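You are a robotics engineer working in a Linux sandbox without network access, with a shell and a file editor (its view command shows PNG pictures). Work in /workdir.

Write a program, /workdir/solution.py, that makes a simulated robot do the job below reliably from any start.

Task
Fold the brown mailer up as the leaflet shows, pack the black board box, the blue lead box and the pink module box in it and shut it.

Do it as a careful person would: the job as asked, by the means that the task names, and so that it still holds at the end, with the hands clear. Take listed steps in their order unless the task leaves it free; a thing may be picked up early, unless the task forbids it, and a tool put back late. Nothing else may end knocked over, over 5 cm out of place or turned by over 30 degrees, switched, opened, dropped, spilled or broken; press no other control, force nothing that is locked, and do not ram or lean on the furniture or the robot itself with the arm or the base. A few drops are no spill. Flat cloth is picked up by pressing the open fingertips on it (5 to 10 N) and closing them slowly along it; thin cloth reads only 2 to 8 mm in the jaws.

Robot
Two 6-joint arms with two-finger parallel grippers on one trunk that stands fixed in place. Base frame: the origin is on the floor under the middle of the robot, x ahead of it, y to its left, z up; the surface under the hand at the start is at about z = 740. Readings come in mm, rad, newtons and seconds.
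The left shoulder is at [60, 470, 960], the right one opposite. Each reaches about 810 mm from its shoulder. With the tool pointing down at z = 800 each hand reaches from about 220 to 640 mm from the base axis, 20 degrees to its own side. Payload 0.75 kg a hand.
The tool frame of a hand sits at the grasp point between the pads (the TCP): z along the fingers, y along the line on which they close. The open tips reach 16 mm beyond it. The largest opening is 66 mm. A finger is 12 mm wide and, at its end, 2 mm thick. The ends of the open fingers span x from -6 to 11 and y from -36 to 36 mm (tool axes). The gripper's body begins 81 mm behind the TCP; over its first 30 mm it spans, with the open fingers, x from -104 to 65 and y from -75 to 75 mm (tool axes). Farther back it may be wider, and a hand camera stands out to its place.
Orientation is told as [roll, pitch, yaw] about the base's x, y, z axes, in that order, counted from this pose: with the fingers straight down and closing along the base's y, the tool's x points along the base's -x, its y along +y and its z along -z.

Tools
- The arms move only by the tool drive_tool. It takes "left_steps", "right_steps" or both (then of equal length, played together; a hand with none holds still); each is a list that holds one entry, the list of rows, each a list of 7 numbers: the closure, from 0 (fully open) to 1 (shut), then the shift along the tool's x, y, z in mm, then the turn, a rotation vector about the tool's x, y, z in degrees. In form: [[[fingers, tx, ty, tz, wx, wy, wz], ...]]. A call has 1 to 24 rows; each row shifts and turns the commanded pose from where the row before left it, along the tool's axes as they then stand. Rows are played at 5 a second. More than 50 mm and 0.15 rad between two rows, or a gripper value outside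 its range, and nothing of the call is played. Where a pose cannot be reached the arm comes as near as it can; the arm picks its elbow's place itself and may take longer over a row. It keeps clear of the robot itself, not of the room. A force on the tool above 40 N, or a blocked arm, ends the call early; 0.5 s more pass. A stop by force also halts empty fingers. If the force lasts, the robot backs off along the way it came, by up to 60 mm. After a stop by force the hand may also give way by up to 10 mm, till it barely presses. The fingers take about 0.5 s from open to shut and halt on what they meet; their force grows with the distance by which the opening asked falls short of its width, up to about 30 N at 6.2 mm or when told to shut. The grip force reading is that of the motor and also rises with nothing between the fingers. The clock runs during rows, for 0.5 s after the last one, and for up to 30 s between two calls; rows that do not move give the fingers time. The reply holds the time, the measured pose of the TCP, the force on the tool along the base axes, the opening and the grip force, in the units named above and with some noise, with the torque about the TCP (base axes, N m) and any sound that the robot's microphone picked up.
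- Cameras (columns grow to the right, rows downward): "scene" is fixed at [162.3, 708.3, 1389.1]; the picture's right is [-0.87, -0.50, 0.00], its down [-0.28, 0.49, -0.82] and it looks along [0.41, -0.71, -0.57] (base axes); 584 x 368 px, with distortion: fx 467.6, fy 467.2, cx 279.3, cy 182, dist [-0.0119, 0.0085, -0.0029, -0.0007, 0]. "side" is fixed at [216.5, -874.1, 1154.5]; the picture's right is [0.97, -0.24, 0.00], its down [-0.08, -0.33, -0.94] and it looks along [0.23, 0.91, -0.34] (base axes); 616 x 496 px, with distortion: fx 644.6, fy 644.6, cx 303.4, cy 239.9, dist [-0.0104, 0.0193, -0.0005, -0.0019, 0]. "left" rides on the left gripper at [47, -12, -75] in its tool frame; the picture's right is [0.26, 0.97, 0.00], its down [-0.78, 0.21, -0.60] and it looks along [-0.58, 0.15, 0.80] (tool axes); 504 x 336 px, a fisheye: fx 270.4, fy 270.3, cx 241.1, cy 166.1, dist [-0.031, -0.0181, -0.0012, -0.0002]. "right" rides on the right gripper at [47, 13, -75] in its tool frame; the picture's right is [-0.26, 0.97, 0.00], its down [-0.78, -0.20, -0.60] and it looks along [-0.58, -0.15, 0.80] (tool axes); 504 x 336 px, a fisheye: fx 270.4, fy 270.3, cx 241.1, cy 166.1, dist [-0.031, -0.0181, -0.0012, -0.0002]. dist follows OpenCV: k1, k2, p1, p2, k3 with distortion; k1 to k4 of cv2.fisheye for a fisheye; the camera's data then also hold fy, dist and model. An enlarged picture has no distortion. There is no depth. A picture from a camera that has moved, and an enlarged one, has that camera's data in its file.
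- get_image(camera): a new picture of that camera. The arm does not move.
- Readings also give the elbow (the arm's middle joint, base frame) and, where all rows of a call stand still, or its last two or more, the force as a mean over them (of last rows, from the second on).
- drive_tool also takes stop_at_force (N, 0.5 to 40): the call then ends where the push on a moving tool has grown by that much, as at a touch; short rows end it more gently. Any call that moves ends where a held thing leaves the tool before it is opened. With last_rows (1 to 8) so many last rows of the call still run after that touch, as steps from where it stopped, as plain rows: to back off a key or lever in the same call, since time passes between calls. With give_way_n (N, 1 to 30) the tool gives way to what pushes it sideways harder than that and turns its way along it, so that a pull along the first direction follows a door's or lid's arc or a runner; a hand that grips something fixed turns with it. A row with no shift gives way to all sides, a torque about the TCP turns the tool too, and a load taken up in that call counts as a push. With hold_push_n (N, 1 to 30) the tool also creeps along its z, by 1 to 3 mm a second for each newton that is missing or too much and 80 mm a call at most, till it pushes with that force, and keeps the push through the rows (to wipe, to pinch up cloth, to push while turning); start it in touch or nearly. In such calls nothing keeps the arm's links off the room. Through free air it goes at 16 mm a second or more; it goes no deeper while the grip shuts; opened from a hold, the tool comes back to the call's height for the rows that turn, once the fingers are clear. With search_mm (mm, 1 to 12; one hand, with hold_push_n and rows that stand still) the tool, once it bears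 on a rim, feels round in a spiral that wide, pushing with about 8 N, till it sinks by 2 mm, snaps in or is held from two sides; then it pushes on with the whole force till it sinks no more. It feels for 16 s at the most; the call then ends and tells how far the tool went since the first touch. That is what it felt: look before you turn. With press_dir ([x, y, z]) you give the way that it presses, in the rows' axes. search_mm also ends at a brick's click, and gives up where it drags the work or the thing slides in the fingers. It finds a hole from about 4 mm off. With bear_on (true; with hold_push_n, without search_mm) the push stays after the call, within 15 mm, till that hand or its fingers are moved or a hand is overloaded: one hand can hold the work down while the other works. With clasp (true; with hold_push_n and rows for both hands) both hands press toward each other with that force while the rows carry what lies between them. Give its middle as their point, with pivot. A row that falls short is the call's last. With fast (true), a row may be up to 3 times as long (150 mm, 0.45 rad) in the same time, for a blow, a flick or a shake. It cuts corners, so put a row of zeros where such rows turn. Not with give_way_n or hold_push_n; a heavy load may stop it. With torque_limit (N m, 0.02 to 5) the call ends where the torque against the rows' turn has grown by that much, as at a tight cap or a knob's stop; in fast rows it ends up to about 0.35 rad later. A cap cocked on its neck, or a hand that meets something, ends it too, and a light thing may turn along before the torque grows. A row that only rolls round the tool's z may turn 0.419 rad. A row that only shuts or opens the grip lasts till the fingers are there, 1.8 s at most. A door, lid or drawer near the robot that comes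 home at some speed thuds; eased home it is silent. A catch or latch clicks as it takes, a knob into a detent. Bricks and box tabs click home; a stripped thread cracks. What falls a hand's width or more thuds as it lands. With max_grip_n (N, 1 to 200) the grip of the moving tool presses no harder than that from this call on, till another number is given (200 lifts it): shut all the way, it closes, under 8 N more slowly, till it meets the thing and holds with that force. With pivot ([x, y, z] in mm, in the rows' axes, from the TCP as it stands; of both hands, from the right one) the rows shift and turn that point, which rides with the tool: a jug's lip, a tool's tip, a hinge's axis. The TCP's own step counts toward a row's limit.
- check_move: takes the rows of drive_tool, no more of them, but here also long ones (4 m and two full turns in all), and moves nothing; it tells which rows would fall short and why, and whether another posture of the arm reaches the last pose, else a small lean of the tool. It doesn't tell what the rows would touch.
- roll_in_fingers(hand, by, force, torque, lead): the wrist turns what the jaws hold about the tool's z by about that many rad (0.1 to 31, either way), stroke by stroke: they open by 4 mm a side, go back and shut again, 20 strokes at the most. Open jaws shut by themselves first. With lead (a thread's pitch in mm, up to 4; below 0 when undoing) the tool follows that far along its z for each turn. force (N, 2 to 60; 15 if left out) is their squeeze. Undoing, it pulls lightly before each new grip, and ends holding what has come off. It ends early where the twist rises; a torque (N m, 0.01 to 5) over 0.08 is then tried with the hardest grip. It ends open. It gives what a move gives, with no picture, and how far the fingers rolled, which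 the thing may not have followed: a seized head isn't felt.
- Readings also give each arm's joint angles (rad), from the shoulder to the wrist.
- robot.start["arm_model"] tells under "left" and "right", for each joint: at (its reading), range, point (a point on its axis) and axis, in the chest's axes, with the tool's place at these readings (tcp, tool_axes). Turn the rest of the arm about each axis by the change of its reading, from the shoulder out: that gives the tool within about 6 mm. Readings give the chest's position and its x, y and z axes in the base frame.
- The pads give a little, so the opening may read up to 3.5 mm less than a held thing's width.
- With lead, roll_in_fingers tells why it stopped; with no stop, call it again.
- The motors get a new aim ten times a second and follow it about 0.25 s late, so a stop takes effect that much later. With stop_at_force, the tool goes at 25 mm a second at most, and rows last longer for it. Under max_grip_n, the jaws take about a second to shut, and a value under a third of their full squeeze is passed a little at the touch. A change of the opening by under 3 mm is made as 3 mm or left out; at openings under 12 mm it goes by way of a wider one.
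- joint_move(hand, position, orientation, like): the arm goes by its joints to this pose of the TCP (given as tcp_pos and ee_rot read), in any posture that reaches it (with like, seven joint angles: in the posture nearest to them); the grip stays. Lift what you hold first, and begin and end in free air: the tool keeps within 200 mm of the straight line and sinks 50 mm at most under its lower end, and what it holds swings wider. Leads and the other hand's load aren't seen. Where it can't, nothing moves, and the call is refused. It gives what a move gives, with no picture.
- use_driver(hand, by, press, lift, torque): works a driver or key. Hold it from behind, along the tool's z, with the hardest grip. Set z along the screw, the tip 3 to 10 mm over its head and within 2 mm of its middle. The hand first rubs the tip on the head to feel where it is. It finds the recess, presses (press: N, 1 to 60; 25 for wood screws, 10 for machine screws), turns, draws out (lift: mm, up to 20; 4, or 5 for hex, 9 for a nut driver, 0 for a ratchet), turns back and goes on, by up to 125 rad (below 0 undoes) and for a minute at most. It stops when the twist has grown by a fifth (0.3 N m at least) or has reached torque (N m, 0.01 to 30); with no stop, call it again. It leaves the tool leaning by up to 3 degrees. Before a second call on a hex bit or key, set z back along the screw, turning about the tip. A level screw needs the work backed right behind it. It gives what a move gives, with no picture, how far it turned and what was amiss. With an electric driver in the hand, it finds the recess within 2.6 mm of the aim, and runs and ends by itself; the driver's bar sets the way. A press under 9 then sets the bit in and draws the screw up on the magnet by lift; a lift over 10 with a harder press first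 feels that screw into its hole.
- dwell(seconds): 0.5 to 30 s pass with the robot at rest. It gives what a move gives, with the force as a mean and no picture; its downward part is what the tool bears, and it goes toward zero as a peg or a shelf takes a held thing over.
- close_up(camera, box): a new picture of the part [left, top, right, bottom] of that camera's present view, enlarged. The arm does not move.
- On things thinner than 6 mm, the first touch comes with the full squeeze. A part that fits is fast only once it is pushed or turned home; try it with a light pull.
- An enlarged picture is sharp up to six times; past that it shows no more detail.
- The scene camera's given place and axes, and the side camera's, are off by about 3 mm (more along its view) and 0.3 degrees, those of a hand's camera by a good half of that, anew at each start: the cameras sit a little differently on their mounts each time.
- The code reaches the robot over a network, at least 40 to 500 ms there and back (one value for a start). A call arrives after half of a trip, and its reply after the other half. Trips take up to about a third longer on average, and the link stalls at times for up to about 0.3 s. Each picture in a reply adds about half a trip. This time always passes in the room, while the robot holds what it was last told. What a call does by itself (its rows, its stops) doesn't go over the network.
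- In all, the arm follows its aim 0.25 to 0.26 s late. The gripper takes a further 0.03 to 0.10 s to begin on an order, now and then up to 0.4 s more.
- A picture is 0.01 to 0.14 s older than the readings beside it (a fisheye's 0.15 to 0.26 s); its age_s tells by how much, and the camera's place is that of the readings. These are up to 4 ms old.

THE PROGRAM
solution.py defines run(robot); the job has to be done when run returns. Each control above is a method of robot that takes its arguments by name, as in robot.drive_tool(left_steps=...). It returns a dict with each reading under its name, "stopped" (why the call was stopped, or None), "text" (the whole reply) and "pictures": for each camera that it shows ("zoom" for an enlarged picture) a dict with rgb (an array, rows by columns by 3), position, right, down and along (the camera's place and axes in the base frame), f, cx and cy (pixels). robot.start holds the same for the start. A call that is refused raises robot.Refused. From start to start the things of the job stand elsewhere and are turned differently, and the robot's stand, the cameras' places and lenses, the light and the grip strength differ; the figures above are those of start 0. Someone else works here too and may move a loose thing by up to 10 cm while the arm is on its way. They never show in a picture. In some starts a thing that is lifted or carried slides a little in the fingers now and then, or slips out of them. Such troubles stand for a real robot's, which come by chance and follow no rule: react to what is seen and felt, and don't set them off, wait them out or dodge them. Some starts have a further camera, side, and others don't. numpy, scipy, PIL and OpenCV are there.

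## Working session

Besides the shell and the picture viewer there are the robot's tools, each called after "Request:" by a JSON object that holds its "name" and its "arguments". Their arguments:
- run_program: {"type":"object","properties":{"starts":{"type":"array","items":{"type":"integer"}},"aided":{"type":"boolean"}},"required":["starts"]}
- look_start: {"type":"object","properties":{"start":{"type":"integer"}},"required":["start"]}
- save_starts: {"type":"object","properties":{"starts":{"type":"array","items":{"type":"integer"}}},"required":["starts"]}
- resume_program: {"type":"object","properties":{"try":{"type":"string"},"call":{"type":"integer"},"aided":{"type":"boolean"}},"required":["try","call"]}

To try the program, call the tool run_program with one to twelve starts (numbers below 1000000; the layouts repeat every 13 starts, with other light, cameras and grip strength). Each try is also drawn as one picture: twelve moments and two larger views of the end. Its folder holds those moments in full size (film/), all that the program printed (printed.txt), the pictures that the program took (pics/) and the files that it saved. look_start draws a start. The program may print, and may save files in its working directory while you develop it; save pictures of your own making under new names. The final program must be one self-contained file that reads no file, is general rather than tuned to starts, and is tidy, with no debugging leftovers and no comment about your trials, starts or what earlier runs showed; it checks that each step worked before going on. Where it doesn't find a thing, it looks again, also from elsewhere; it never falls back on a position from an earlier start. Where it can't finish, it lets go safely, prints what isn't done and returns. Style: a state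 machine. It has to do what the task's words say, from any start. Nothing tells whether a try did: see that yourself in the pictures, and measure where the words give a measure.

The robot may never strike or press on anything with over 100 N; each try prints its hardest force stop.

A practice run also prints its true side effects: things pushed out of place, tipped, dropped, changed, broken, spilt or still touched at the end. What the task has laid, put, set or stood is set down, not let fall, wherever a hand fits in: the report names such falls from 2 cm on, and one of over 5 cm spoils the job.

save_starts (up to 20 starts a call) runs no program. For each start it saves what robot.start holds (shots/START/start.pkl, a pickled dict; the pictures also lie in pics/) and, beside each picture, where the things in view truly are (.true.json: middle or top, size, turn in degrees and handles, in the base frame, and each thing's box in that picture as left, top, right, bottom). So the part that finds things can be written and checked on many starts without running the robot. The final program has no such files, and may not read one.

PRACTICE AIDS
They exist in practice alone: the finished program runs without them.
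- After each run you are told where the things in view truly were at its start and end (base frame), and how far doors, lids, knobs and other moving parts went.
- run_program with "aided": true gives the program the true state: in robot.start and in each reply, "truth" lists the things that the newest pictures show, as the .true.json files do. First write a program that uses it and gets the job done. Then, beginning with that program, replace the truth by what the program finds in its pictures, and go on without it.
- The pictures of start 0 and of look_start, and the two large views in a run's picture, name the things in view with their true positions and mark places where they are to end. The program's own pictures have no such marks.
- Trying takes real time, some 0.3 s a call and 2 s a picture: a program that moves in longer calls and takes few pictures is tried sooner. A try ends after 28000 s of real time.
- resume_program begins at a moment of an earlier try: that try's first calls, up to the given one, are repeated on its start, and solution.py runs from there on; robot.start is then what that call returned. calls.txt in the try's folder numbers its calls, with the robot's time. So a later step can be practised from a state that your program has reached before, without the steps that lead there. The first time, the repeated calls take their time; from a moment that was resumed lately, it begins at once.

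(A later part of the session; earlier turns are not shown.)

Request:
{"name": "run_program", "arguments": {"starts": [124,126,127,128,129,130,131,132,133,134,135,136]}}

```text
start 124: the program ran to its end; ended at 1748 s after 849 calls; force stops 0; side effects: none; picture: runs/104_start124/film.png
truly, at the start (base frame, mm): brown mailer middle [344.0, -89.0, 741.0], turned -66.0 degrees; black board box middle [668.0, -170.0, 749.0], turned -155.0 degrees; brown mailer inside top [347.0, -87.0, 743.0], turned -66.0 degrees; blue lead box middle [407.0, 271.0, 750.0], turned -6.0 degrees; pink module box middle [327.0, -406.0, 757.0], turned 159.0 degrees; brown mailer right inner wall middle [424.0, -268.0, 741.0], turned to 0.0 degrees (shut 90.0, open 0.0); brown mailer right wall top middle [411.0, -239.0, 741.0], turned to 0.0 degrees (shut 90.0, open 0.0); brown mailer right front ear middle [318.0, -237.0, 741.0], turned to -0.0 degrees (shut 90.0, open 0.0); brown mailer right outer wall middle [398.0, -210.0, 741.0], turned to -0.0 degrees (shut 90.0, open 0.0); brown mailer left outer wall middle [290.0, 32.0, 741.0], turned to -0.0 degrees (shut 90.0, open 0.0); brown mailer left wall top middle [276.0, 62.0, 741.0], turned to 0.0 degrees (shut 90.0, open 0.0); brown mailer left inner wall middle [264.0, 91.0, 741.0], turned to 0.0 degrees (shut 90.0, open 0.0); brown mailer left front ear middle [216.0, -9.0, 741.0], turned to -0.0 degrees (shut 90.0, open 0.0); brown mailer left back ear middle [370.0, 59.0, 741.0], turned to 0.0 degrees (shut 90.0, open 0.0); brown mailer right back ear middle [471.0, -169.0, 741.0], turned to 0.0 degrees (shut 90.0, open 0.0); brown mailer front wall middle [266.0, -124.0, 741.0], turned to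 0.0 degrees (shut 90.0, open 0.0)
truly, at the end (base frame, mm): brown mailer middle [412.0, -12.0, 741.0], turned -88.0 degrees; black board box middle [417.0, -66.0, 752.0], turned -176.0 degrees; brown mailer inside top [416.0, -12.0, 743.0], turned -88.0 degrees; blue lead box middle [415.0, 42.0, 753.0], turned -1.0 degrees; pink module box middle [417.0, -9.0, 760.0], turned 2.0 degrees; brown mailer right wall top middle [415.0, -113.0, 799.0], turned to 92.4 degrees (shut 90.0, open 0.0); brown mailer left wall top middle [408.0, 88.0, 799.0], turned to 93.6 degrees (shut 90.0, open 0.0); brown mailer right front ear middle [383.0, -114.0, 769.0], turned to 89.5 degrees (shut 90.0, open 0.0); brown mailer left front ear middle [376.0, 86.0, 769.0], turned to 89.6 degrees (shut 90.0, open 0.0); brown mailer right lid wing middle [416.0, -103.0, 776.0], turned to 93.9 degrees (shut 90.0, open 0.0); brown mailer left lid wing middle [409.0, 79.0, 776.0], turned to 90.4 degrees (shut 90.0, open 0.0); brown mailer right outer wall middle [415.0, -116.0, 771.0], turned to 89.5 degrees (shut 90.0, open 0.0); brown mailer right inner wall middle [415.0, -109.0, 771.0], turned to 86.9 degrees (shut 90.0, open 0.0); brown mailer left outer wall middle [408.0, 91.0, 771.0], turned to 89.5 degrees (shut 90.0, open 0.0); brown mailer left inner wall middle [408.0, 84.0, 771.0], turned to 85.7 degrees (shut 90.0, open 0.0); brown mailer lid middle [412.0, -12.0, 797.0], turned to 91.5 degrees (shut 90.0, open 0.0)
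truly, parts that move: brown mailer right inner wall turns from 90 (shut) to 0 (open) degrees: 0 at the start, -0.1 to 109 on the way, 86.9 at the end; brown mailer right wall top turns from 90 (shut) to 0 (open) degrees: 0 at the start, -0.2 to 98.7 on the way, 92.4 at the end; brown mailer right front ear turns from 90 (shut) to 0 (open) degrees: -0 at the start, -69.5 to 149.4 on the way, 89.5 at the end; brown mailer right outer wall turns from 90 (shut) to 0 (open) degrees: -0 at the start, -0.1 to 90.5 on the way, 89.5 at the end; brown mailer left outer wall turns from 90 (shut) to 0 (open) degrees: -0 at the start, -0.2 to 90.6 on the way, 89.5 at the end; brown mailer left wall top turns from 90 (shut) to 0 (open) degrees: 0 at the start, -0.7 to 98.5 on the way, 93.6 at the end; brown mailer left inner wall turns from 90 (shut) to 0 (open) degrees: 0 at the start, -0.1 to 109.6 on the way, 85.7 at the end; brown mailer left front ear turns from 90 (shut) to 0 (open) degrees: -0 at the start, -69.5 to 157.3 on the way, 89.6 at the end
The mailer is folded, packed and shut.

start 126: the program ran to its end; ended at 2064 s after 907 calls; force stops 0; side effects: none; picture: runs/104_start126/film.png
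truly, at the start (base frame, mm): brown mailer middle [344.0, -70.0, 741.0], turned -77.0 degrees; black board box middle [659.0, -226.0, 749.0], turned -8.0 degrees; brown mailer inside top [348.0, -69.0, 743.0], turned -77.0 degrees; blue lead box middle [543.0, 303.0, 750.0], turned -94.0 degrees; pink module box middle [414.0, -323.0, 757.0], turned 179.0 degrees; brown mailer left outer wall middle [315.0, 60.0, 741.0], turned to -0.0 degrees (shut 90.0, open 0.0); brown mailer left wall top middle [308.0, 91.0, 741.0], turned to 0.0 degrees (shut 90.0, open 0.0); brown mailer left back ear middle [399.0, 71.0, 741.0], turned to 0.0 degrees (shut 90.0, open 0.0); brown mailer left inner wall middle [301.0, 122.0, 741.0], turned to 0.0 degrees (shut 90.0, open 0.0); brown mailer left front ear middle [235.0, 34.0, 741.0], turned to -0.0 degrees (shut 90.0, open 0.0); brown mailer back wall middle [428.0, -51.0, 741.0], turned to -0.0 degrees (shut 90.0, open 0.0); brown mailer left lid wing middle [486.0, 78.0, 741.0], turned to 0.0 degrees (shut 90.0, open 0.0); brown mailer front wall middle [261.0, -88.0, 741.0], turned to 0.0 degrees (shut 90.0, open 0.0); brown mailer right wall top middle [380.0, -231.0, 741.0], turned to 0.0 degrees (shut 90.0, open 0.0); brown mailer right inner wall middle [387.0, -262.0, 741.0], turned to 0.0 degrees (shut 90.0, open 0.0); brown mailer right front ear middle [289.0, -210.0, 741.0], turned to -0.0 degrees (shut 90.0, open 0.0)
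truly, at the end (base frame, mm): brown mailer middle [412.0, -24.0, 741.0], turned -89.0 degrees; black board box middle [419.0, -78.0, 752.0], turned 7.0 degrees; brown mailer inside top [416.0, -24.0, 743.0], turned -89.0 degrees; blue lead box middle [420.0, 30.0, 753.0], turned 177.0 degrees; pink module box middle [417.0, -24.0, 760.0], turned -177.0 degrees; brown mailer right wall top middle [413.0, -124.0, 799.0], turned to 92.4 degrees (shut 90.0, open 0.0); brown mailer left wall top middle [410.0, 76.0, 799.0], turned to 92.6 degrees (shut 90.0, open 0.0); brown mailer right front ear middle [381.0, -125.0, 769.0], turned to 89.5 degrees (shut 90.0, open 0.0); brown mailer left front ear middle [379.0, 76.0, 769.0], turned to 89.6 degrees (shut 90.0, open 0.0); brown mailer right lid wing middle [414.0, -116.0, 776.0], turned to 91.3 degrees (shut 90.0, open 0.0); brown mailer right outer wall middle [413.0, -128.0, 771.0], turned to 89.5 degrees (shut 90.0, open 0.0); brown mailer left lid wing middle [411.0, 67.0, 776.0], turned to 93.5 degrees (shut 90.0, open 0.0); brown mailer right inner wall middle [413.0, -120.0, 771.0], turned to 86.9 degrees (shut 90.0, open 0.0); brown mailer left outer wall middle [410.0, 79.0, 771.0], turned to 89.5 degrees (shut 90.0, open 0.0); brown mailer left inner wall middle [411.0, 72.0, 771.0], turned to 86.6 degrees (shut 90.0, open 0.0); brown mailer lid middle [413.0, -24.0, 797.0], turned to 91.5 degrees (shut 90.0, open 0.0)
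truly, parts that move: brown mailer left outer wall turns from 90 (shut) to 0 (open) degrees: -0 at the start, -0.1 to 90.6 on the way, 89.5 at the end; brown mailer left wall top turns from 90 (shut) to 0 (open) degrees: 0 at the start, -0.9 to 98.9 on the way, 92.6 at the end; brown mailer left back ear turns from 90 (shut) to 0 (open) degrees: 0 at the start, -76.7 to 154.4 on the way, 89.5 at the end; brown mailer left inner wall turns from 90 (shut) to 0 (open) degrees: 0 at the start, 0 to 107.4 on the way, 86.6 at the end; brown mailer left front ear turns from 90 (shut) to 0 (open) degrees: -0 at the start, -73.1 to 153.6 on the way, 89.6 at the end; brown mailer back wall turns from 90 (shut) to 0 (open) degrees: -0 at the start, -0.1 to 161.7 on the way, 91.3 at the end; brown mailer left lid wing turns from 90 (shut) to 0 (open) degrees: 0 at the start, -0.5 to 156.6 on the way, 93.5 at the end; brown mailer front wall turns from 90 (shut) to 0 (open) degrees: 0 at the start, 0 to 160.9 on the way, 89.4 at the end
The mailer is folded, packed and shut.

start 127: the program ran to its end; ended at 1843 s after 915 calls; force stops 0; side effects: none; picture: runs/104_start127/film.png
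truly, at the start (base frame, mm): brown mailer middle [350.0, -101.0, 741.0], turned -54.0 degrees; black board box middle [637.0, -207.0, 749.0], turned 85.0 degrees; brown mailer inside top [353.0, -99.0, 743.0], turned -54.0 degrees; blue lead box middle [385.0, 238.0, 750.0], turned -59.0 degrees; pink module box middle [414.0, -385.0, 757.0], turned -52.0 degrees; brown mailer right front ear middle [355.0, -252.0, 741.0], turned to -0.0 degrees (shut 90.0, open 0.0); brown mailer right inner wall middle [465.0, -260.0, 741.0], turned to 0.0 degrees (shut 90.0, open 0.0); brown mailer right wall top middle [446.0, -235.0, 741.0], turned to 0.0 degrees (shut 90.0, open 0.0); brown mailer right outer wall middle [427.0, -208.0, 741.0], turned to -0.0 degrees (shut 90.0, open 0.0); brown mailer left outer wall middle [272.0, 6.0, 741.0], turned to -0.0 degrees (shut 90.0, open 0.0); brown mailer left wall top middle [253.0, 32.0, 741.0], turned to 0.0 degrees (shut 90.0, open 0.0); brown mailer left inner wall middle [234.0, 58.0, 741.0], turned to 0.0 degrees (shut 90.0, open 0.0); brown mailer left back ear middle [344.0, 49.0, 741.0], turned to 0.0 degrees (shut 90.0, open 0.0); brown mailer left front ear middle [208.0, -50.0, 741.0], turned to -0.0 degrees (shut 90.0, open 0.0); brown mailer front wall middle [281.0, -151.0, 741.0], turned to 0.0 degrees (shut 90.0, open 0.0); brown mailer back wall middle [419.0, -51.0, 741.0], turned to -0.0 degrees (shut 90.0, open 0.0)
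truly, at the end (base frame, mm): brown mailer middle [411.0, -30.0, 741.0], turned -85.0 degrees; black board box middle [419.0, -79.0, 752.0], turned 7.0 degrees; blue lead box middle [412.0, 27.0, 753.0], turned -173.0 degrees; pink module box middle [414.0, -30.0, 760.0], turned 6.0 degrees; brown mailer left wall top middle [402.0, 70.0, 799.0], turned to 93.4 degrees (shut 90.0, open 0.0); brown mailer right wall top middle [420.0, -130.0, 799.0], turned to 92.5 degrees (shut 90.0, open 0.0); brown mailer left lid wing middle [403.0, 61.0, 776.0], turned to 93.5 degrees (shut 90.0, open 0.0); brown mailer left outer wall middle [402.0, 73.0, 771.0], turned to 89.5 degrees (shut 90.0, open 0.0); brown mailer left inner wall middle [402.0, 66.0, 771.0], turned to 85.9 degrees (shut 90.0, open 0.0); brown mailer right lid wing middle [419.0, -121.0, 776.0], turned to 90.8 degrees (shut 90.0, open 0.0); brown mailer right outer wall middle [420.0, -133.0, 771.0], turned to 89.5 degrees (shut 90.0, open 0.0); brown mailer right inner wall middle [419.0, -126.0, 771.0], turned to 86.8 degrees (shut 90.0, open 0.0); brown mailer lid middle [411.0, -30.0, 797.0], turned to 91.5 degrees (shut 90.0, open 0.0); brown mailer front wall middle [354.0, -35.0, 770.0], turned to 89.4 degrees (shut 90.0, open 0.0); brown mailer tuck flap middle [357.0, -35.0, 769.0], turned to 88.0 degrees (shut 90.0, open 0.0); brown mailer back wall middle [467.0, -25.0, 771.0], turned to 90.9 degrees (shut 90.0, open 0.0)
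truly, parts that move: brown mailer right front ear turns from 90 (shut) to 0 (open) degrees: -0 at the start, -73.9 to 148.3 on the way, 89.5 at the end; brown mailer right inner wall turns from 90 (shut) to 0 (open) degrees: 0 at the start, -0.1 to 109.1 on the way, 86.8 at the end; brown mailer right wall top turns from 90 (shut) to 0 (open) degrees: 0 at the start, -0.6 to 99 on the way, 92.5 at the end; brown mailer right outer wall turns from 90 (shut) to 0 (open) degrees: -0 at the start, -0.1 to 90.5 on the way, 89.5 at the end; brown mailer left outer wall turns from 90 (shut) to 0 (open) degrees: -0 at the start, -1.5 to 90.7 on the way, 89.5 at the end; brown mailer left wall top turns from 90 (shut) to 0 (open) degrees: 0 at the start, -0.9 to 99 on the way, 93.4 at the end; brown mailer left inner wall turns from 90 (shut) to 0 (open) degrees: 0 at the start, -0.3 to 108.9 on the way, 85.9 at the end; brown mailer left back ear turns from 90 (shut) to 0 (open) degrees: 0 at the start, -72.5 to 149.8 on the way, 89.5 at the end
The mailer is folded, packed and shut.

start 128: the program ran to its end; ended at 1945 s after 920 calls; force stops 0; side effects: none; picture: runs/104_start128/film.png
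truly, at the start (base frame, mm): brown mailer middle [350.0, -109.0, 741.0], turned -96.0 degrees; black board box middle [487.0, -368.0, 749.0], turned 12.0 degrees; brown mailer inside top [354.0, -110.0, 743.0], turned -96.0 degrees; blue lead box middle [419.0, 238.0, 750.0], turned -33.0 degrees; pink module box middle [591.0, -288.0, 757.0], turned 110.0 degrees; brown mailer left wall top middle [366.0, 55.0, 741.0], turned to 0.0 degrees (shut 90.0, open 0.0); brown mailer left inner wall middle [369.0, 86.0, 741.0], turned to 0.0 degrees (shut 90.0, open 0.0); brown mailer left outer wall middle [363.0, 23.0, 741.0], turned to -0.0 degrees (shut 90.0, open 0.0); brown mailer left front ear middle [278.0, 23.0, 741.0], turned to -0.0 degrees (shut 90.0, open 0.0); brown mailer right inner wall middle [331.0, -305.0, 741.0], turned to 0.0 degrees (shut 90.0, open 0.0); brown mailer left back ear middle [446.0, 7.0, 741.0], turned to 0.0 degrees (shut 90.0, open 0.0); brown mailer right wall top middle [334.0, -273.0, 741.0], turned to 0.0 degrees (shut 90.0, open 0.0); brown mailer right back ear middle [421.0, -242.0, 741.0], turned to 0.0 degrees (shut 90.0, open 0.0); brown mailer right outer wall middle [337.0, -241.0, 741.0], turned to -0.0 degrees (shut 90.0, open 0.0); brown mailer right lid wing middle [508.0, -239.0, 741.0], turned to 0.0 degrees (shut 90.0, open 0.0); brown mailer front wall middle [265.0, -101.0, 741.0], turned to 0.0 degrees (shut 90.0, open 0.0)
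truly, at the end (base frame, mm): brown mailer middle [407.0, -33.0, 741.0], turned -87.0 degrees; black board box middle [414.0, -92.0, 752.0], turned 2.0 degrees; brown mailer inside top [411.0, -33.0, 743.0], turned -87.0 degrees; blue lead box middle [408.0, 27.0, 753.0], turned -178.0 degrees; pink module box middle [408.0, -27.0, 760.0], turned -178.0 degrees; brown mailer left wall top middle [402.0, 67.0, 800.0], turned to 87.5 degrees (shut 90.0, open 0.0); brown mailer right wall top middle [411.0, -133.0, 799.0], turned to 92.5 degrees (shut 90.0, open 0.0); brown mailer left front ear middle [370.0, 65.0, 769.0], turned to 89.7 degrees (shut 90.0, open 0.0); brown mailer right front ear middle [379.0, -135.0, 769.0], turned to 89.5 degrees (shut 90.0, open 0.0); brown mailer left lid wing middle [403.0, 58.0, 776.0], turned to 92.0 degrees (shut 90.0, open 0.0); brown mailer left outer wall middle [402.0, 70.0, 771.0], turned to 89.5 degrees (shut 90.0, open 0.0); brown mailer left inner wall middle [403.0, 63.0, 771.0], turned to 91.8 degrees (shut 90.0, open 0.0); brown mailer right lid wing middle [411.0, -126.0, 776.0], turned to 88.9 degrees (shut 90.0, open 0.0); brown mailer right outer wall middle [411.0, -137.0, 771.0], turned to 89.5 degrees (shut 90.0, open 0.0); brown mailer right inner wall middle [411.0, -130.0, 771.0], turned to 86.8 degrees (shut 90.0, open 0.0); brown mailer lid middle [407.0, -33.0, 797.0], turned to 91.5 degrees (shut 90.0, open 0.0)
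truly, parts that move: brown mailer left wall top turns from 90 (shut) to 0 (open) degrees: 0 at the start, -0.8 to 97.9 on the way, 87.5 at the end; brown mailer left inner wall turns from 90 (shut) to 0 (open) degrees: 0 at the start, -0.1 to 109.2 on the way, 91.8 at the end; brown mailer left outer wall turns from 90 (shut) to 0 (open) degrees: -0 at the start, -0.3 to 90.4 on the way, 89.5 at the end; brown mailer left front ear turns from 90 (shut) to 0 (open) degrees: -0 at the start, -71.9 to 157.3 on the way, 89.7 at the end; brown mailer right inner wall turns from 90 (shut) to 0 (open) degrees: 0 at the start, 0 to 105.1 on the way, 86.8 at the end; brown mailer left back ear turns from 90 (shut) to 0 (open) degrees: 0 at the start, -76 to 149.7 on the way, 89.5 at the end; brown mailer right wall top turns from 90 (shut) to 0 (open) degrees: 0 at the start, -0.3 to 98.4 on the way, 92.5 at the end; brown mailer right back ear turns from 90 (shut) to 0 (open) degrees: 0 at the start, -76 to 137.6 on the way, 89.5 at the end
The mailer is folded, packed and shut.

start 129: the program ran to its end; ended at 1860 s after 880 calls; force stops 0; side effects: none; picture: runs/104_start129/film.png
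truly, at the start (base frame, mm): brown mailer middle [429.0, -142.0, 741.0], turned -4.0 degrees; black board box middle [290.0, -478.0, 749.0], turned -31.0 degrees; brown mailer inside top [429.0, -138.0, 743.0], turned -4.0 degrees; blue lead box middle [525.0, 289.0, 750.0], turned 37.0 degrees; pink module box middle [280.0, -291.0, 757.0], turned 112.0 degrees; brown mailer left lid wing middle [327.0, 35.0, 741.0], turned to 0.0 degrees (shut 90.0, open 0.0); brown mailer lid middle [440.0, 27.0, 741.0], turned to -0.0 degrees (shut 90.0, open 0.0); brown mailer left back ear middle [310.0, -50.0, 741.0], turned to 0.0 degrees (shut 90.0, open 0.0); brown mailer tuck flap middle [445.0, 107.0, 741.0], turned to -0.0 degrees (shut 90.0, open 0.0); brown mailer back wall middle [435.0, -56.0, 741.0], turned to -0.0 degrees (shut 90.0, open 0.0); brown mailer left outer wall middle [297.0, -134.0, 741.0], turned to -0.0 degrees (shut 90.0, open 0.0); brown mailer left wall top middle [265.0, -132.0, 741.0], turned to 0.0 degrees (shut 90.0, open 0.0); brown mailer right lid wing middle [553.0, 21.0, 741.0], turned to 0.0 degrees (shut 90.0, open 0.0); brown mailer left inner wall middle [233.0, -130.0, 741.0], turned to 0.0 degrees (shut 90.0, open 0.0); brown mailer right back ear middle [559.0, -66.0, 741.0], turned to 0.0 degrees (shut 90.0, open 0.0); brown mailer left front ear middle [299.0, -218.0, 741.0], turned to -0.0 degrees (shut 90.0, open 0.0)
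truly, at the end (base frame, mm): brown mailer middle [416.0, -21.0, 741.0], turned -89.0 degrees; black board box middle [420.0, -74.0, 752.0], turned -177.0 degrees; brown mailer inside top [420.0, -21.0, 743.0], turned -89.0 degrees; blue lead box middle [423.0, 35.0, 753.0], turned -2.0 degrees; pink module box middle [419.0, -21.0, 760.0], turned 2.0 degrees; brown mailer left wall top middle [414.0, 79.0, 799.0], turned to 93.1 degrees (shut 90.0, open 0.0); brown mailer right wall top middle [419.0, -121.0, 799.0], turned to 92.3 degrees (shut 90.0, open 0.0); brown mailer left front ear middle [382.0, 78.0, 769.0], turned to 89.6 degrees (shut 90.0, open 0.0); brown mailer right front ear middle [387.0, -122.0, 769.0], turned to 89.5 degrees (shut 90.0, open 0.0); brown mailer left lid wing middle [414.0, 71.0, 776.0], turned to 90.2 degrees (shut 90.0, open 0.0); brown mailer right lid wing middle [419.0, -113.0, 776.0], turned to 90.5 degrees (shut 90.0, open 0.0); brown mailer left outer wall middle [413.0, 82.0, 771.0], turned to 89.5 degrees (shut 90.0, open 0.0); brown mailer left inner wall middle [414.0, 75.0, 771.0], turned to 86.2 degrees (shut 90.0, open 0.0); brown mailer right outer wall middle [419.0, -125.0, 771.0], turned to 89.5 degrees (shut 90.0, open 0.0); brown mailer right inner wall middle [419.0, -117.0, 771.0], turned to 86.9 degrees (shut 90.0, open 0.0); brown mailer lid middle [417.0, -21.0, 797.0], turned to 91.5 degrees (shut 90.0, open 0.0)
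truly, parts that move: brown mailer left lid wing turns from 90 (shut) to 0 (open) degrees: 0 at the start, 0 to 151.3 on the way, 90.2 at the end; brown mailer lid turns from 90 (shut) to 0 (open) degrees: -0 at the start, -10.7 to 91.5 on the way, 91.5 at the end; brown mailer left back ear turns from 90 (shut) to 0 (open) degrees: 0 at the start, -73.7 to 147.8 on the way, 89.5 at the end; brown mailer tuck flap turns from 90 (shut) to 0 (open) degrees: -0 at the start, -1.3 to 124.4 on the way, 88 at the end; brown mailer back wall turns from 90 (shut) to 0 (open) degrees: -0 at the start, -0.1 to 160.8 on the way, 91.3 at the end; brown mailer left outer wall turns from 90 (shut) to 0 (open) degrees: -0 at the start, -0.1 to 90.5 on the way, 89.5 at the end; brown mailer left wall top turns from 90 (shut) to 0 (open) degrees: 0 at the start, -0.6 to 98.8 on the way, 93.1 at the end; brown mailer right lid wing turns from 90 (shut) to 0 (open) degrees: 0 at the start, -36 to 151.9 on the way, 90.5 at the end
The mailer is folded, packed and shut.

start 130: the program ran to its end; ended at 2569 s after 1379 calls; force stops 0; side effects: none; picture: runs/104_start130/film.png
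truly, at the start (base frame, mm): brown mailer middle [376.0, -58.0, 741.0], turned -78.0 degrees; black board box middle [497.0, -342.0, 749.0], turned -174.0 degrees; brown mailer inside top [380.0, -57.0, 743.0], turned -78.0 degrees; blue lead box middle [441.0, 276.0, 750.0], turned 47.0 degrees; pink module box middle [647.0, -234.0, 757.0], turned -85.0 degrees; brown mailer right inner wall middle [417.0, -250.0, 741.0], turned to 0.0 degrees (shut 90.0, open 0.0); brown mailer right wall top middle [410.0, -219.0, 741.0], turned to 0.0 degrees (shut 90.0, open 0.0); brown mailer right outer wall middle [404.0, -188.0, 741.0], turned to -0.0 degrees (shut 90.0, open 0.0); brown mailer right back ear middle [484.0, -163.0, 741.0], turned to 0.0 degrees (shut 90.0, open 0.0); brown mailer right front ear middle [320.0, -198.0, 741.0], turned to -0.0 degrees (shut 90.0, open 0.0); brown mailer right lid wing middle [566.0, -133.0, 741.0], turned to 0.0 degrees (shut 90.0, open 0.0); brown mailer left front ear middle [268.0, 47.0, 741.0], turned to -0.0 degrees (shut 90.0, open 0.0); brown mailer left outer wall middle [349.0, 72.0, 741.0], turned to -0.0 degrees (shut 90.0, open 0.0); brown mailer left wall top middle [342.0, 103.0, 741.0], turned to 0.0 degrees (shut 90.0, open 0.0); brown mailer left inner wall middle [335.0, 134.0, 741.0], turned to 0.0 degrees (shut 90.0, open 0.0); brown mailer front wall middle [293.0, -76.0, 741.0], turned to 0.0 degrees (shut 90.0, open 0.0)
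truly, at the end (base frame, mm): brown mailer middle [399.0, -56.0, 741.0], turned -88.0 degrees; black board box middle [404.0, -119.0, 752.0], turned -174.0 degrees; brown mailer inside top [403.0, -56.0, 743.0], turned -88.0 degrees; blue lead box middle [403.0, 8.0, 753.0], turned 179.0 degrees; pink module box middle [404.0, -53.0, 760.0], turned -179.0 degrees; brown mailer right wall top middle [402.0, -156.0, 799.0], turned to 92.5 degrees (shut 90.0, open 0.0); brown mailer left wall top middle [396.0, 44.0, 799.0], turned to 91.3 degrees (shut 90.0, open 0.0); brown mailer right lid wing middle [438.0, -147.0, 856.0], turned to 90.7 degrees (shut 90.0, open 0.0); brown mailer left lid wing middle [433.0, 37.0, 856.0], turned to 90.1 degrees (shut 90.0, open 0.0); brown mailer right outer wall middle [402.0, -160.0, 771.0], turned to 89.5 degrees (shut 90.0, open 0.0); brown mailer left outer wall middle [396.0, 47.0, 771.0], turned to 89.5 degrees (shut 90.0, open 0.0); brown mailer right inner wall middle [402.0, -153.0, 771.0], turned to 86.8 degrees (shut 90.0, open 0.0); brown mailer left inner wall middle [396.0, 40.0, 771.0], turned to 88.0 degrees (shut 90.0, open 0.0); brown mailer left back ear middle [428.0, 45.0, 769.0], turned to 89.5 degrees (shut 90.0, open 0.0); brown mailer front wall middle [342.0, -58.0, 770.0], turned to 90.1 degrees (shut 90.0, open 0.0); brown mailer lid middle [457.0, -55.0, 854.0], turned to -0.5 degrees (shut 90.0, open 0.0)
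truly, parts that move: brown mailer right inner wall turns from 90 (shut) to 0 (open) degrees: 0 at the start, -0.1 to 109.6 on the way, 86.8 at the end; brown mailer right wall top turns from 90 (shut) to 0 (open) degrees: 0 at the start, -0.2 to 98.7 on the way, 92.5 at the end; brown mailer right outer wall turns from 90 (shut) to 0 (open) degrees: -0 at the start, -0 to 90.5 on the way, 89.5 at the end; brown mailer right back ear turns from 90 (shut) to 0 (open) degrees: 0 at the start, -72.3 to 151.6 on the way, 89.5 at the end; brown mailer right front ear turns from 90 (shut) to 0 (open) degrees: -0 at the start, -76.3 to 148.5 on the way, 89.5 at the end; brown mailer right lid wing turns from 90 (shut) to 0 (open) degrees: 0 at the start, -35.9 to 152.5 on the way, 90.7 at the end; brown mailer left front ear turns from 90 (shut) to 0 (open) degrees: -0 at the start, -76.3 to 154.5 on the way, 89.5 at the end; brown mailer left outer wall turns from 90 (shut) to 0 (open) degrees: -0 at the start, -0.8 to 90.5 on the way, 89.5 at the end
trouble: the arm was stopped: out of reach
trouble: the arm was stopped: out of reach
trouble: the fingertip has missed the top of the wall
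trouble: the fingertip has missed the top of the wall
trouble: the fingertip has missed the top of the wall
trouble: the fingertip has missed the top of the wall
trouble: the fingertip has missed the top of the wall
trouble: the fingertip has missed the top of the wall
trouble: the fingertip has missed the top of the wall
trouble: the fingertip has missed the top of the wall
trouble: the fingertip has missed the top of the wall
trouble: the fingertip has missed the top of the wall
trouble: the fingertip has missed the top of the wall
Not done: the step centre (398, -20) failed. The mailer is not shut yet.

start 131: the program ran to its end; ended at 2040 s after 818 calls; force stops 0; side effects: none; picture: runs/104_start131/film.png
truly, at the start (base frame, mm): brown mailer middle [353.0, -75.0, 741.0], turned -102.0 degrees; black board box middle [588.0, -415.0, 749.0], turned -79.0 degrees; brown mailer inside top [357.0, -76.0, 743.0], turned -102.0 degrees; blue lead box middle [612.0, 226.0, 750.0], turned 164.0 degrees; pink module box middle [500.0, -314.0, 757.0], turned -111.0 degrees; brown mailer left outer wall middle [381.0, 55.0, 741.0], turned to -0.0 degrees (shut 90.0, open 0.0); brown mailer left wall top middle [387.0, 86.0, 741.0], turned to 0.0 degrees (shut 90.0, open 0.0); brown mailer left front ear middle [297.0, 65.0, 741.0], turned to -0.0 degrees (shut 90.0, open 0.0); brown mailer left inner wall middle [394.0, 117.0, 741.0], turned to 0.0 degrees (shut 90.0, open 0.0); brown mailer right inner wall middle [312.0, -267.0, 741.0], turned to 0.0 degrees (shut 90.0, open 0.0); brown mailer right back ear middle [409.0, -215.0, 741.0], turned to 0.0 degrees (shut 90.0, open 0.0); brown mailer right lid wing middle [496.0,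 -221.0, 741.0], turned to 0.0 degrees (shut 90.0, open 0.0); brown mailer left back ear middle [461.0, 30.0, 741.0], turned to 0.0 degrees (shut 90.0, open 0.0); brown mailer right wall top middle [319.0, -236.0, 741.0], turned to 0.0 degrees (shut 90.0, open 0.0); brown mailer front wall middle [270.0, -57.0, 741.0], turned to 0.0 degrees (shut 90.0, open 0.0); brown mailer right outer wall middle [325.0, -205.0, 741.0], turned to -0.0 degrees (shut 90.0, open 0.0)
truly, at the end (base frame, mm): brown mailer middle [408.0, -25.0, 741.0], turned -89.0 degrees; black board box middle [417.0, -77.0, 752.0], turned 4.0 degrees; brown mailer inside top [412.0, -25.0, 743.0], turned -89.0 degrees; blue lead box middle [412.0, 32.0, 753.0], turned 180.0 degrees; pink module box middle [418.0, -24.0, 760.0], turned -178.0 degrees; brown mailer right wall top middle [411.0, -126.0, 799.0], turned to 92.4 degrees (shut 90.0, open 0.0); brown mailer left wall top middle [406.0, 75.0, 799.0], turned to 94.1 degrees (shut 90.0, open 0.0); brown mailer right front ear middle [379.0, -126.0, 769.0], turned to 89.5 degrees (shut 90.0, open 0.0); brown mailer left front ear middle [374.0, 74.0, 769.0], turned to 89.7 degrees (shut 90.0, open 0.0); brown mailer right lid wing middle [411.0, -116.0, 776.0], turned to 93.4 degrees (shut 90.0, open 0.0); brown mailer right outer wall middle [411.0, -129.0, 771.0], turned to 89.5 degrees (shut 90.0, open 0.0); brown mailer right inner wall middle [411.0, -122.0, 771.0], turned to 86.9 degrees (shut 90.0, open 0.0); brown mailer left lid wing middle [407.0, 65.0, 776.0], turned to 95.2 degrees (shut 90.0, open 0.0); brown mailer left outer wall middle [406.0, 78.0, 771.0], turned to 89.6 degrees (shut 90.0, open 0.0); brown mailer left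 inner wall middle [406.0, 71.0, 771.0], turned to 85.2 degrees (shut 90.0, open 0.0); brown mailer lid middle [409.0, -25.0, 797.0], turned to 91.5 degrees (shut 90.0, open 0.0)
truly, parts that move: brown mailer left outer wall turns from 90 (shut) to 0 (open) degrees: -0 at the start, -0.7 to 90.6 on the way, 89.6 at the end; brown mailer left wall top turns from 90 (shut) to 0 (open) degrees: 0 at the start, -0.8 to 99.1 on the way, 94.1 at the end; brown mailer left front ear turns from 90 (shut) to 0 (open) degrees: -0 at the start, -72.9 to 155.8 on the way, 89.7 at the end; brown mailer left inner wall turns from 90 (shut) to 0 (open) degrees: 0 at the start, 0 to 110.2 on the way, 85.2 at the end; brown mailer right inner wall turns from 90 (shut) to 0 (open) degrees: 0 at the start, 0 to 109.9 on the way, 86.9 at the end; brown mailer right back ear turns from 90 (shut) to 0 (open) degrees: 0 at the start, -73.6 to 151.3 on the way, 89.5 at the end; brown mailer right lid wing turns from 90 (shut) to 0 (open) degrees: 0 at the start, -36 to 156.5 on the way, 93.4 at the end; brown mailer left back ear turns from 90 (shut) to 0 (open) degrees: 0 at the start, -73.6 to 151.9 on the way, 89.5 at the end
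The mailer is folded, packed and shut.

start 132: the program ran to its end; ended at 2151 s after 1048 calls; force stops 0; side effects: none; picture: runs/104_start132/film.png
truly, at the start (base frame, mm): brown mailer middle [335.0, -128.0, 741.0], turned -59.0 degrees; black board box middle [342.0, -472.0, 749.0], turned 70.0 degrees; brown mailer inside top [339.0, -126.0, 743.0], turned -59.0 degrees; blue lead box middle [451.0, 279.0, 750.0], turned -8.0 degrees; pink module box middle [538.0, -342.0, 757.0], turned -135.0 degrees; brown mailer left back ear middle [344.0, 22.0, 741.0], turned to 0.0 degrees (shut 90.0, open 0.0); brown mailer left lid wing middle [425.0, 56.0, 741.0], turned to 0.0 degrees (shut 90.0, open 0.0); brown mailer left outer wall middle [268.0, -14.0, 741.0], turned to -0.0 degrees (shut 90.0, open 0.0); brown mailer left wall top middle [252.0, 14.0, 741.0], turned to 0.0 degrees (shut 90.0, open 0.0); brown mailer left inner wall middle [235.0, 41.0, 741.0], turned to 0.0 degrees (shut 90.0, open 0.0); brown mailer back wall middle [409.0, -85.0, 741.0], turned to -0.0 degrees (shut 90.0, open 0.0); brown mailer lid middle [481.0, -42.0, 741.0], turned to -0.0 degrees (shut 90.0, open 0.0); brown mailer left front ear middle [200.0, -64.0, 741.0], turned to -0.0 degrees (shut 90.0, open 0.0); brown mailer tuck flap middle [551.0, -1.0, 741.0], turned to -0.0 degrees (shut 90.0, open 0.0); brown mailer front wall middle [262.0, -172.0, 741.0], turned to 0.0 degrees (shut 90.0, open 0.0); brown mailer right back ear middle [471.0, -193.0, 741.0], turned to 0.0 degrees (shut 90.0, open 0.0)
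truly, at the end (base frame, mm): brown mailer middle [403.0, -19.0, 741.0], turned -88.0 degrees; black board box middle [405.0, -71.0, 752.0], turned 3.0 degrees; brown mailer inside top [407.0, -19.0, 743.0], turned -88.0 degrees; blue lead box middle [410.0, 40.0, 753.0], turned -2.0 degrees; pink module box middle [402.0, -12.0, 760.0], turned 6.0 degrees; brown mailer left wall top middle [400.0, 81.0, 799.0], turned to 94.8 degrees (shut 90.0, open 0.0); brown mailer right wall top middle [406.0, -119.0, 799.0], turned to 92.2 degrees (shut 90.0, open 0.0); brown mailer left front ear middle [369.0, 80.0, 769.0], turned to 89.5 degrees (shut 90.0, open 0.0); brown mailer left lid wing middle [401.0, 74.0, 776.0], turned to 88.2 degrees (shut 90.0, open 0.0); brown mailer left outer wall middle [400.0, 84.0, 771.0], turned to 89.6 degrees (shut 90.0, open 0.0); brown mailer left inner wall middle [401.0, 78.0, 770.0], turned to 85.1 degrees (shut 90.0, open 0.0); brown mailer right lid wing middle [406.0, -111.0, 776.0], turned to 89.0 degrees (shut 90.0, open 0.0); brown mailer right outer wall middle [406.0, -123.0, 771.0], turned to 89.5 degrees (shut 90.0, open 0.0); brown mailer right inner wall middle [406.0, -115.0, 771.0], turned to 87.1 degrees (shut 90.0, open 0.0); brown mailer lid middle [404.0, -19.0, 797.0], turned to 91.5 degrees (shut 90.0, open 0.0); brown mailer left back ear middle [432.0, 82.0, 769.0], turned to 89.5 degrees (shut 90.0, open 0.0)
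truly, parts that move: brown mailer left back ear turns from 90 (shut) to 0 (open) degrees: 0 at the start, -73 to 149.6 on the way, 89.5 at the end; brown mailer left lid wing turns from 90 (shut) to 0 (open) degrees: 0 at the start, 0 to 151.1 on the way, 88.2 at the end; brown mailer left outer wall turns from 90 (shut) to 0 (open) degrees: -0 at the start, -2.7 to 90.6 on the way, 89.6 at the end; brown mailer left wall top turns from 90 (shut) to 0 (open) degrees: 0 at the start, -0.7 to 98.9 on the way, 94.8 at the end; brown mailer left inner wall turns from 90 (shut) to 0 (open) degrees: 0 at the start, 0 to 109.8 on the way, 85.1 at the end; brown mailer back wall turns from 90 (shut) to 0 (open) degrees: -0 at the start, -0.1 to 160.5 on the way, 91.3 at the end; brown mailer lid turns from 90 (shut) to 0 (open) degrees: -0 at the start, -10.8 to 91.5 on the way, 91.5 at the end; brown mailer left front ear turns from 90 (shut) to 0 (open) degrees: -0 at the start, -73.7 to 157.3 on the way, 89.5 at the end
The mailer is folded, packed and shut.

start 133: the program ran to its end; ended at 1976 s after 901 calls; force stops 0; side effects: none; picture: runs/104_start133/film.png
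truly, at the start (base frame, mm): brown mailer middle [319.0, -11.0, 741.0], turned -89.0 degrees; black board box middle [348.0, -380.0, 749.0], turned 141.0 degrees; brown mailer inside top [323.0, -11.0, 743.0], turned -89.0 degrees; blue lead box middle [452.0, 225.0, 750.0], turned -5.0 degrees; pink module box middle [465.0, -290.0, 757.0], turned -82.0 degrees; brown mailer back wall middle [405.0, -10.0, 741.0], turned to -0.0 degrees (shut 90.0, open 0.0); brown mailer left outer wall middle [318.0, 122.0, 741.0], turned to -0.0 degrees (shut 90.0, open 0.0); brown mailer left back ear middle [402.0, 115.0, 741.0], turned to 0.0 degrees (shut 90.0, open 0.0); brown mailer left wall top middle [318.0, 154.0, 741.0], turned to 0.0 degrees (shut 90.0, open 0.0); brown mailer front wall middle [234.0, -12.0, 741.0], turned to 0.0 degrees (shut 90.0, open 0.0); brown mailer left front ear middle [234.0, 113.0, 741.0], turned to -0.0 degrees (shut 90.0, open 0.0); brown mailer lid middle [489.0, -9.0, 741.0], turned to -0.0 degrees (shut 90.0, open 0.0); brown mailer left inner wall middle [317.0, 186.0, 741.0], turned to 0.0 degrees (shut 90.0, open 0.0); brown mailer left lid wing middle [488.0, 104.0, 741.0], turned to 0.0 degrees (shut 90.0, open 0.0); brown mailer right inner wall middle [321.0, -208.0, 741.0], turned to 0.0 degrees (shut 90.0, open 0.0); brown mailer right back ear middle [404.0, -135.0, 741.0], turned to 0.0 degrees (shut 90.0, open 0.0)
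truly, at the end (base frame, mm): brown mailer middle [415.0, -12.0, 741.0], turned -88.0 degrees; black board box middle [425.0, -67.0, 752.0], turned -172.0 degrees; brown mailer inside top [419.0, -12.0, 743.0], turned -88.0 degrees; blue lead box middle [420.0, 46.0, 753.0], turned 1.0 degrees; pink module box middle [414.0, -9.0, 760.0], turned -179.0 degrees; brown mailer left wall top middle [412.0, 88.0, 799.0], turned to 93.4 degrees (shut 90.0, open 0.0); brown mailer right wall top middle [419.0, -112.0, 799.0], turned to 92.4 degrees (shut 90.0, open 0.0); brown mailer left front ear middle [380.0, 87.0, 769.0], turned to 89.7 degrees (shut 90.0, open 0.0); brown mailer right front ear middle [387.0, -113.0, 769.0], turned to 89.5 degrees (shut 90.0, open 0.0); brown mailer left lid wing middle [413.0, 80.0, 776.0], turned to 89.2 degrees (shut 90.0, open 0.0); brown mailer right lid wing middle [419.0, -103.0, 776.0], turned to 92.7 degrees (shut 90.0, open 0.0); brown mailer left outer wall middle [411.0, 91.0, 771.0], turned to 89.5 degrees (shut 90.0, open 0.0); brown mailer left inner wall middle [412.0, 84.0, 771.0], turned to 85.9 degrees (shut 90.0, open 0.0); brown mailer right outer wall middle [419.0, -115.0, 771.0], turned to 89.5 degrees (shut 90.0, open 0.0); brown mailer right inner wall middle [419.0, -108.0, 771.0], turned to 86.9 degrees (shut 90.0, open 0.0); brown mailer lid middle [416.0, -12.0, 797.0], turned to 91.5 degrees (shut 90.0, open 0.0)
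truly, parts that move: brown mailer back wall turns from 90 (shut) to 0 (open) degrees: -0 at the start, -0.1 to 159.8 on the way, 91.3 at the end; brown mailer left outer wall turns from 90 (shut) to 0 (open) degrees: -0 at the start, -0.3 to 90.5 on the way, 89.5 at the end; brown mailer left back ear turns from 90 (shut) to 0 (open) degrees: 0 at the start, -70.7 to 150.9 on the way, 89.5 at the end; brown mailer left wall top turns from 90 (shut) to 0 (open) degrees: 0 at the start, -0.6 to 98.5 on the way, 93.4 at the end; brown mailer front wall turns from 90 (shut) to 0 (open) degrees: 0 at the start, 0 to 159.3 on the way, 89.4 at the end; brown mailer left front ear turns from 90 (shut) to 0 (open) degrees: -0 at the start, -68.1 to 156.9 on the way, 89.7 at the end; brown mailer lid turns from 90 (shut) to 0 (open) degrees: -0 at the start, -10.9 to 91.5 on the way, 91.5 at the end; brown mailer left inner wall turns from 90 (shut) to 0 (open) degrees: 0 at the start, -0.3 to 109.8 on the way, 85.9 at the end
The mailer is folded, packed and shut.

start 134: the program ran to its end; ended at 2438 s after 1183 calls; force stops 0; side effects: none; picture: runs/104_start134/film.png
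truly, at the start (base frame, mm): brown mailer middle [398.0, -119.0, 741.0], turned -111.0 degrees; black board box middle [574.0, -362.0, 749.0], turned -156.0 degrees; brown mailer inside top [401.0, -120.0, 743.0], turned -111.0 degrees; blue lead box middle [557.0, 314.0, 750.0], turned -136.0 degrees; pink module box middle [446.0, -351.0, 757.0], turned 108.0 degrees; brown mailer right outer wall middle [351.0, -243.0, 741.0], turned to -0.0 degrees (shut 90.0, open 0.0); brown mailer right wall top middle [339.0, -273.0, 741.0], turned to 0.0 degrees (shut 90.0, open 0.0); brown mailer right inner wall middle [328.0, -303.0, 741.0], turned to 0.0 degrees (shut 90.0, open 0.0); brown mailer right front ear middle [275.0, -206.0, 741.0], turned to -0.0 degrees (shut 90.0, open 0.0); brown mailer right back ear middle [432.0, -265.0, 741.0], turned to 0.0 degrees (shut 90.0, open 0.0); brown mailer left front ear middle [363.0, 28.0, 741.0], turned to -0.0 degrees (shut 90.0, open 0.0); brown mailer front wall middle [318.0, -89.0, 741.0], turned to 0.0 degrees (shut 90.0, open 0.0); brown mailer back wall middle [478.0, -149.0, 741.0], turned to -0.0 degrees (shut 90.0, open 0.0); brown mailer left outer wall middle [445.0, 5.0, 741.0], turned to -0.0 degrees (shut 90.0, open 0.0); brown mailer right lid wing middle [517.0, -285.0, 741.0], turned to 0.0 degrees (shut 90.0, open 0.0); brown mailer left wall top middle [456.0, 35.0, 741.0], turned to 0.0 degrees (shut 90.0, open 0.0)
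truly, at the end (base frame, mm): brown mailer middle [429.0, -154.0, 741.0], turned -90.0 degrees; black board box middle [432.0, -215.0, 752.0], turned 1.0 degrees; brown mailer inside top [433.0, -154.0, 743.0], turned -90.0 degrees; blue lead box middle [439.0, -91.0, 753.0], turned 178.0 degrees; pink module box middle [432.0, -152.0, 760.0], turned -179.0 degrees; brown mailer left wall top middle [429.0, -54.0, 799.0], turned to 91.3 degrees (shut 90.0, open 0.0); brown mailer right wall top middle [428.0, -254.0, 799.0], turned to 92.4 degrees (shut 90.0, open 0.0); brown mailer left lid wing middle [466.0, -63.0, 856.0], turned to 92.4 degrees (shut 90.0, open 0.0); brown mailer right lid wing middle [465.0, -244.0, 856.0], turned to 94.2 degrees (shut 90.0, open 0.0); brown mailer left front ear middle [398.0, -53.0, 769.0], turned to 89.5 degrees (shut 90.0, open 0.0); brown mailer right front ear middle [396.0, -254.0, 769.0], turned to 89.5 degrees (shut 90.0, open 0.0); brown mailer left outer wall middle [429.0, -50.0, 771.0], turned to 89.5 degrees (shut 90.0, open 0.0); brown mailer right outer wall middle [428.0, -257.0, 771.0], turned to 89.5 degrees (shut 90.0, open 0.0); brown mailer left inner wall middle [429.0, -57.0, 771.0], turned to 88.0 degrees (shut 90.0, open 0.0); brown mailer right inner wall middle [428.0, -250.0, 771.0], turned to 86.8 degrees (shut 90.0, open 0.0); brown mailer left back ear middle [461.0, -54.0, 769.0], turned to 89.5 degrees (shut 90.0, open 0.0)
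truly, parts that move: brown mailer right outer wall turns from 90 (shut) to 0 (open) degrees: -0 at the start, -0.1 to 90.5 on the way, 89.5 at the end; brown mailer right wall top turns from 90 (shut) to 0 (open) degrees: 0 at the start, -0.3 to 98.7 on the way, 92.4 at the end; brown mailer right inner wall turns from 90 (shut) to 0 (open) degrees: 0 at the start, -0.1 to 107.3 on the way, 86.8 at the end; brown mailer right front ear turns from 90 (shut) to 0 (open) degrees: -0 at the start, -68.6 to 151 on the way, 89.5 at the end; brown mailer right back ear turns from 90 (shut) to 0 (open) degrees: 0 at the start, -72.3 to 151.9 on the way, 89.5 at the end; brown mailer left front ear turns from 90 (shut) to 0 (open) degrees: -0 at the start, -68.6 to 157.8 on the way, 89.5 at the end; brown mailer front wall turns from 90 (shut) to 0 (open) degrees: 0 at the start, -0.2 to 159.4 on the way, 89.7 at the end; brown mailer back wall turns from 90 (shut) to 0 (open) degrees: -0 at the start, -0.1 to 160.3 on the way, 89.5 at the end
trouble: the mailer has been moved
trouble: the mailer has been moved
trouble: the mailer has been moved
trouble: the fingertip has missed the top of the wall
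trouble: the mailer has been moved
trouble: the mailer has been moved
trouble: the mailer has been moved
trouble: the fingertip has missed the top of the wall
trouble: the fingertip has missed the top of the wall
Not done: the step centre (398, -20) failed. The mailer is not shut yet.

start 135: the program ran to its end; ended at 1698 s after 808 calls; force stops 0; side effects: none; picture: runs/104_start135/film.png
truly, at the start (base frame, mm): brown mailer middle [322.0, 14.0, 741.0], turned -84.0 degrees; black board box middle [492.0, -435.0, 749.0], turned 21.0 degrees; brown mailer inside top [326.0, 15.0, 743.0], turned -84.0 degrees; blue lead box middle [567.0, 263.0, 750.0], turned -77.0 degrees; pink module box middle [413.0, -306.0, 757.0], turned 126.0 degrees; brown mailer right inner wall middle [342.0, -181.0, 741.0], turned to 0.0 degrees (shut 90.0, open 0.0); brown mailer right wall top middle [339.0, -150.0, 741.0], turned to 0.0 degrees (shut 90.0, open 0.0); brown mailer left front ear middle [225.0, 130.0, 741.0], turned to -0.0 degrees (shut 90.0, open 0.0); brown mailer left outer wall middle [308.0, 146.0, 741.0], turned to -0.0 degrees (shut 90.0, open 0.0); brown mailer right outer wall middle [335.0, -117.0, 741.0], turned to -0.0 degrees (shut 90.0, open 0.0); brown mailer front wall middle [237.0, 6.0, 741.0], turned to 0.0 degrees (shut 90.0, open 0.0); brown mailer left wall top middle [305.0, 178.0, 741.0], turned to 0.0 degrees (shut 90.0, open 0.0); brown mailer right back ear middle [418.0, -101.0, 741.0], turned to 0.0 degrees (shut 90.0, open 0.0); brown mailer left inner wall middle [302.0, 210.0, 741.0], turned to 0.0 degrees (shut 90.0, open 0.0); brown mailer left back ear middle [393.0, 147.0, 741.0], turned to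 0.0 degrees (shut 90.0, open 0.0); brown mailer right front ear middle [251.0, -118.0, 741.0], turned to -0.0 degrees (shut 90.0, open 0.0)
truly, at the end (base frame, mm): brown mailer middle [407.0, -29.0, 741.0], turned -85.0 degrees; black board box middle [420.0, -80.0, 752.0], turned 10.0 degrees; brown mailer inside top [411.0, -28.0, 743.0], turned -85.0 degrees; blue lead box middle [408.0, 26.0, 753.0], turned -177.0 degrees; pink module box middle [411.0, -25.0, 760.0], turned -175.0 degrees; brown mailer left wall top middle [399.0, 71.0, 799.0], turned to 93.0 degrees (shut 90.0, open 0.0); brown mailer right wall top middle [415.0, -129.0, 799.0], turned to 92.2 degrees (shut 90.0, open 0.0); brown mailer left front ear middle [368.0, 68.0, 769.0], turned to 89.7 degrees (shut 90.0, open 0.0); brown mailer right front ear middle [383.0, -131.0, 769.0], turned to 89.5 degrees (shut 90.0, open 0.0); brown mailer left lid wing middle [401.0, 63.0, 776.0], turned to 90.3 degrees (shut 90.0, open 0.0); brown mailer left outer wall middle [399.0, 74.0, 771.0], turned to 89.5 degrees (shut 90.0, open 0.0); brown mailer left inner wall middle [400.0, 67.0, 771.0], turned to 86.3 degrees (shut 90.0, open 0.0); brown mailer right lid wing middle [415.0, -120.0, 776.0], turned to 91.7 degrees (shut 90.0, open 0.0); brown mailer right outer wall middle [415.0, -132.0, 771.0], turned to 89.5 degrees (shut 90.0, open 0.0); brown mailer right inner wall middle [415.0, -125.0, 771.0], turned to 87.1 degrees (shut 90.0, open 0.0); brown mailer lid middle [408.0, -29.0, 797.0], turned to 91.5 degrees (shut 90.0, open 0.0)
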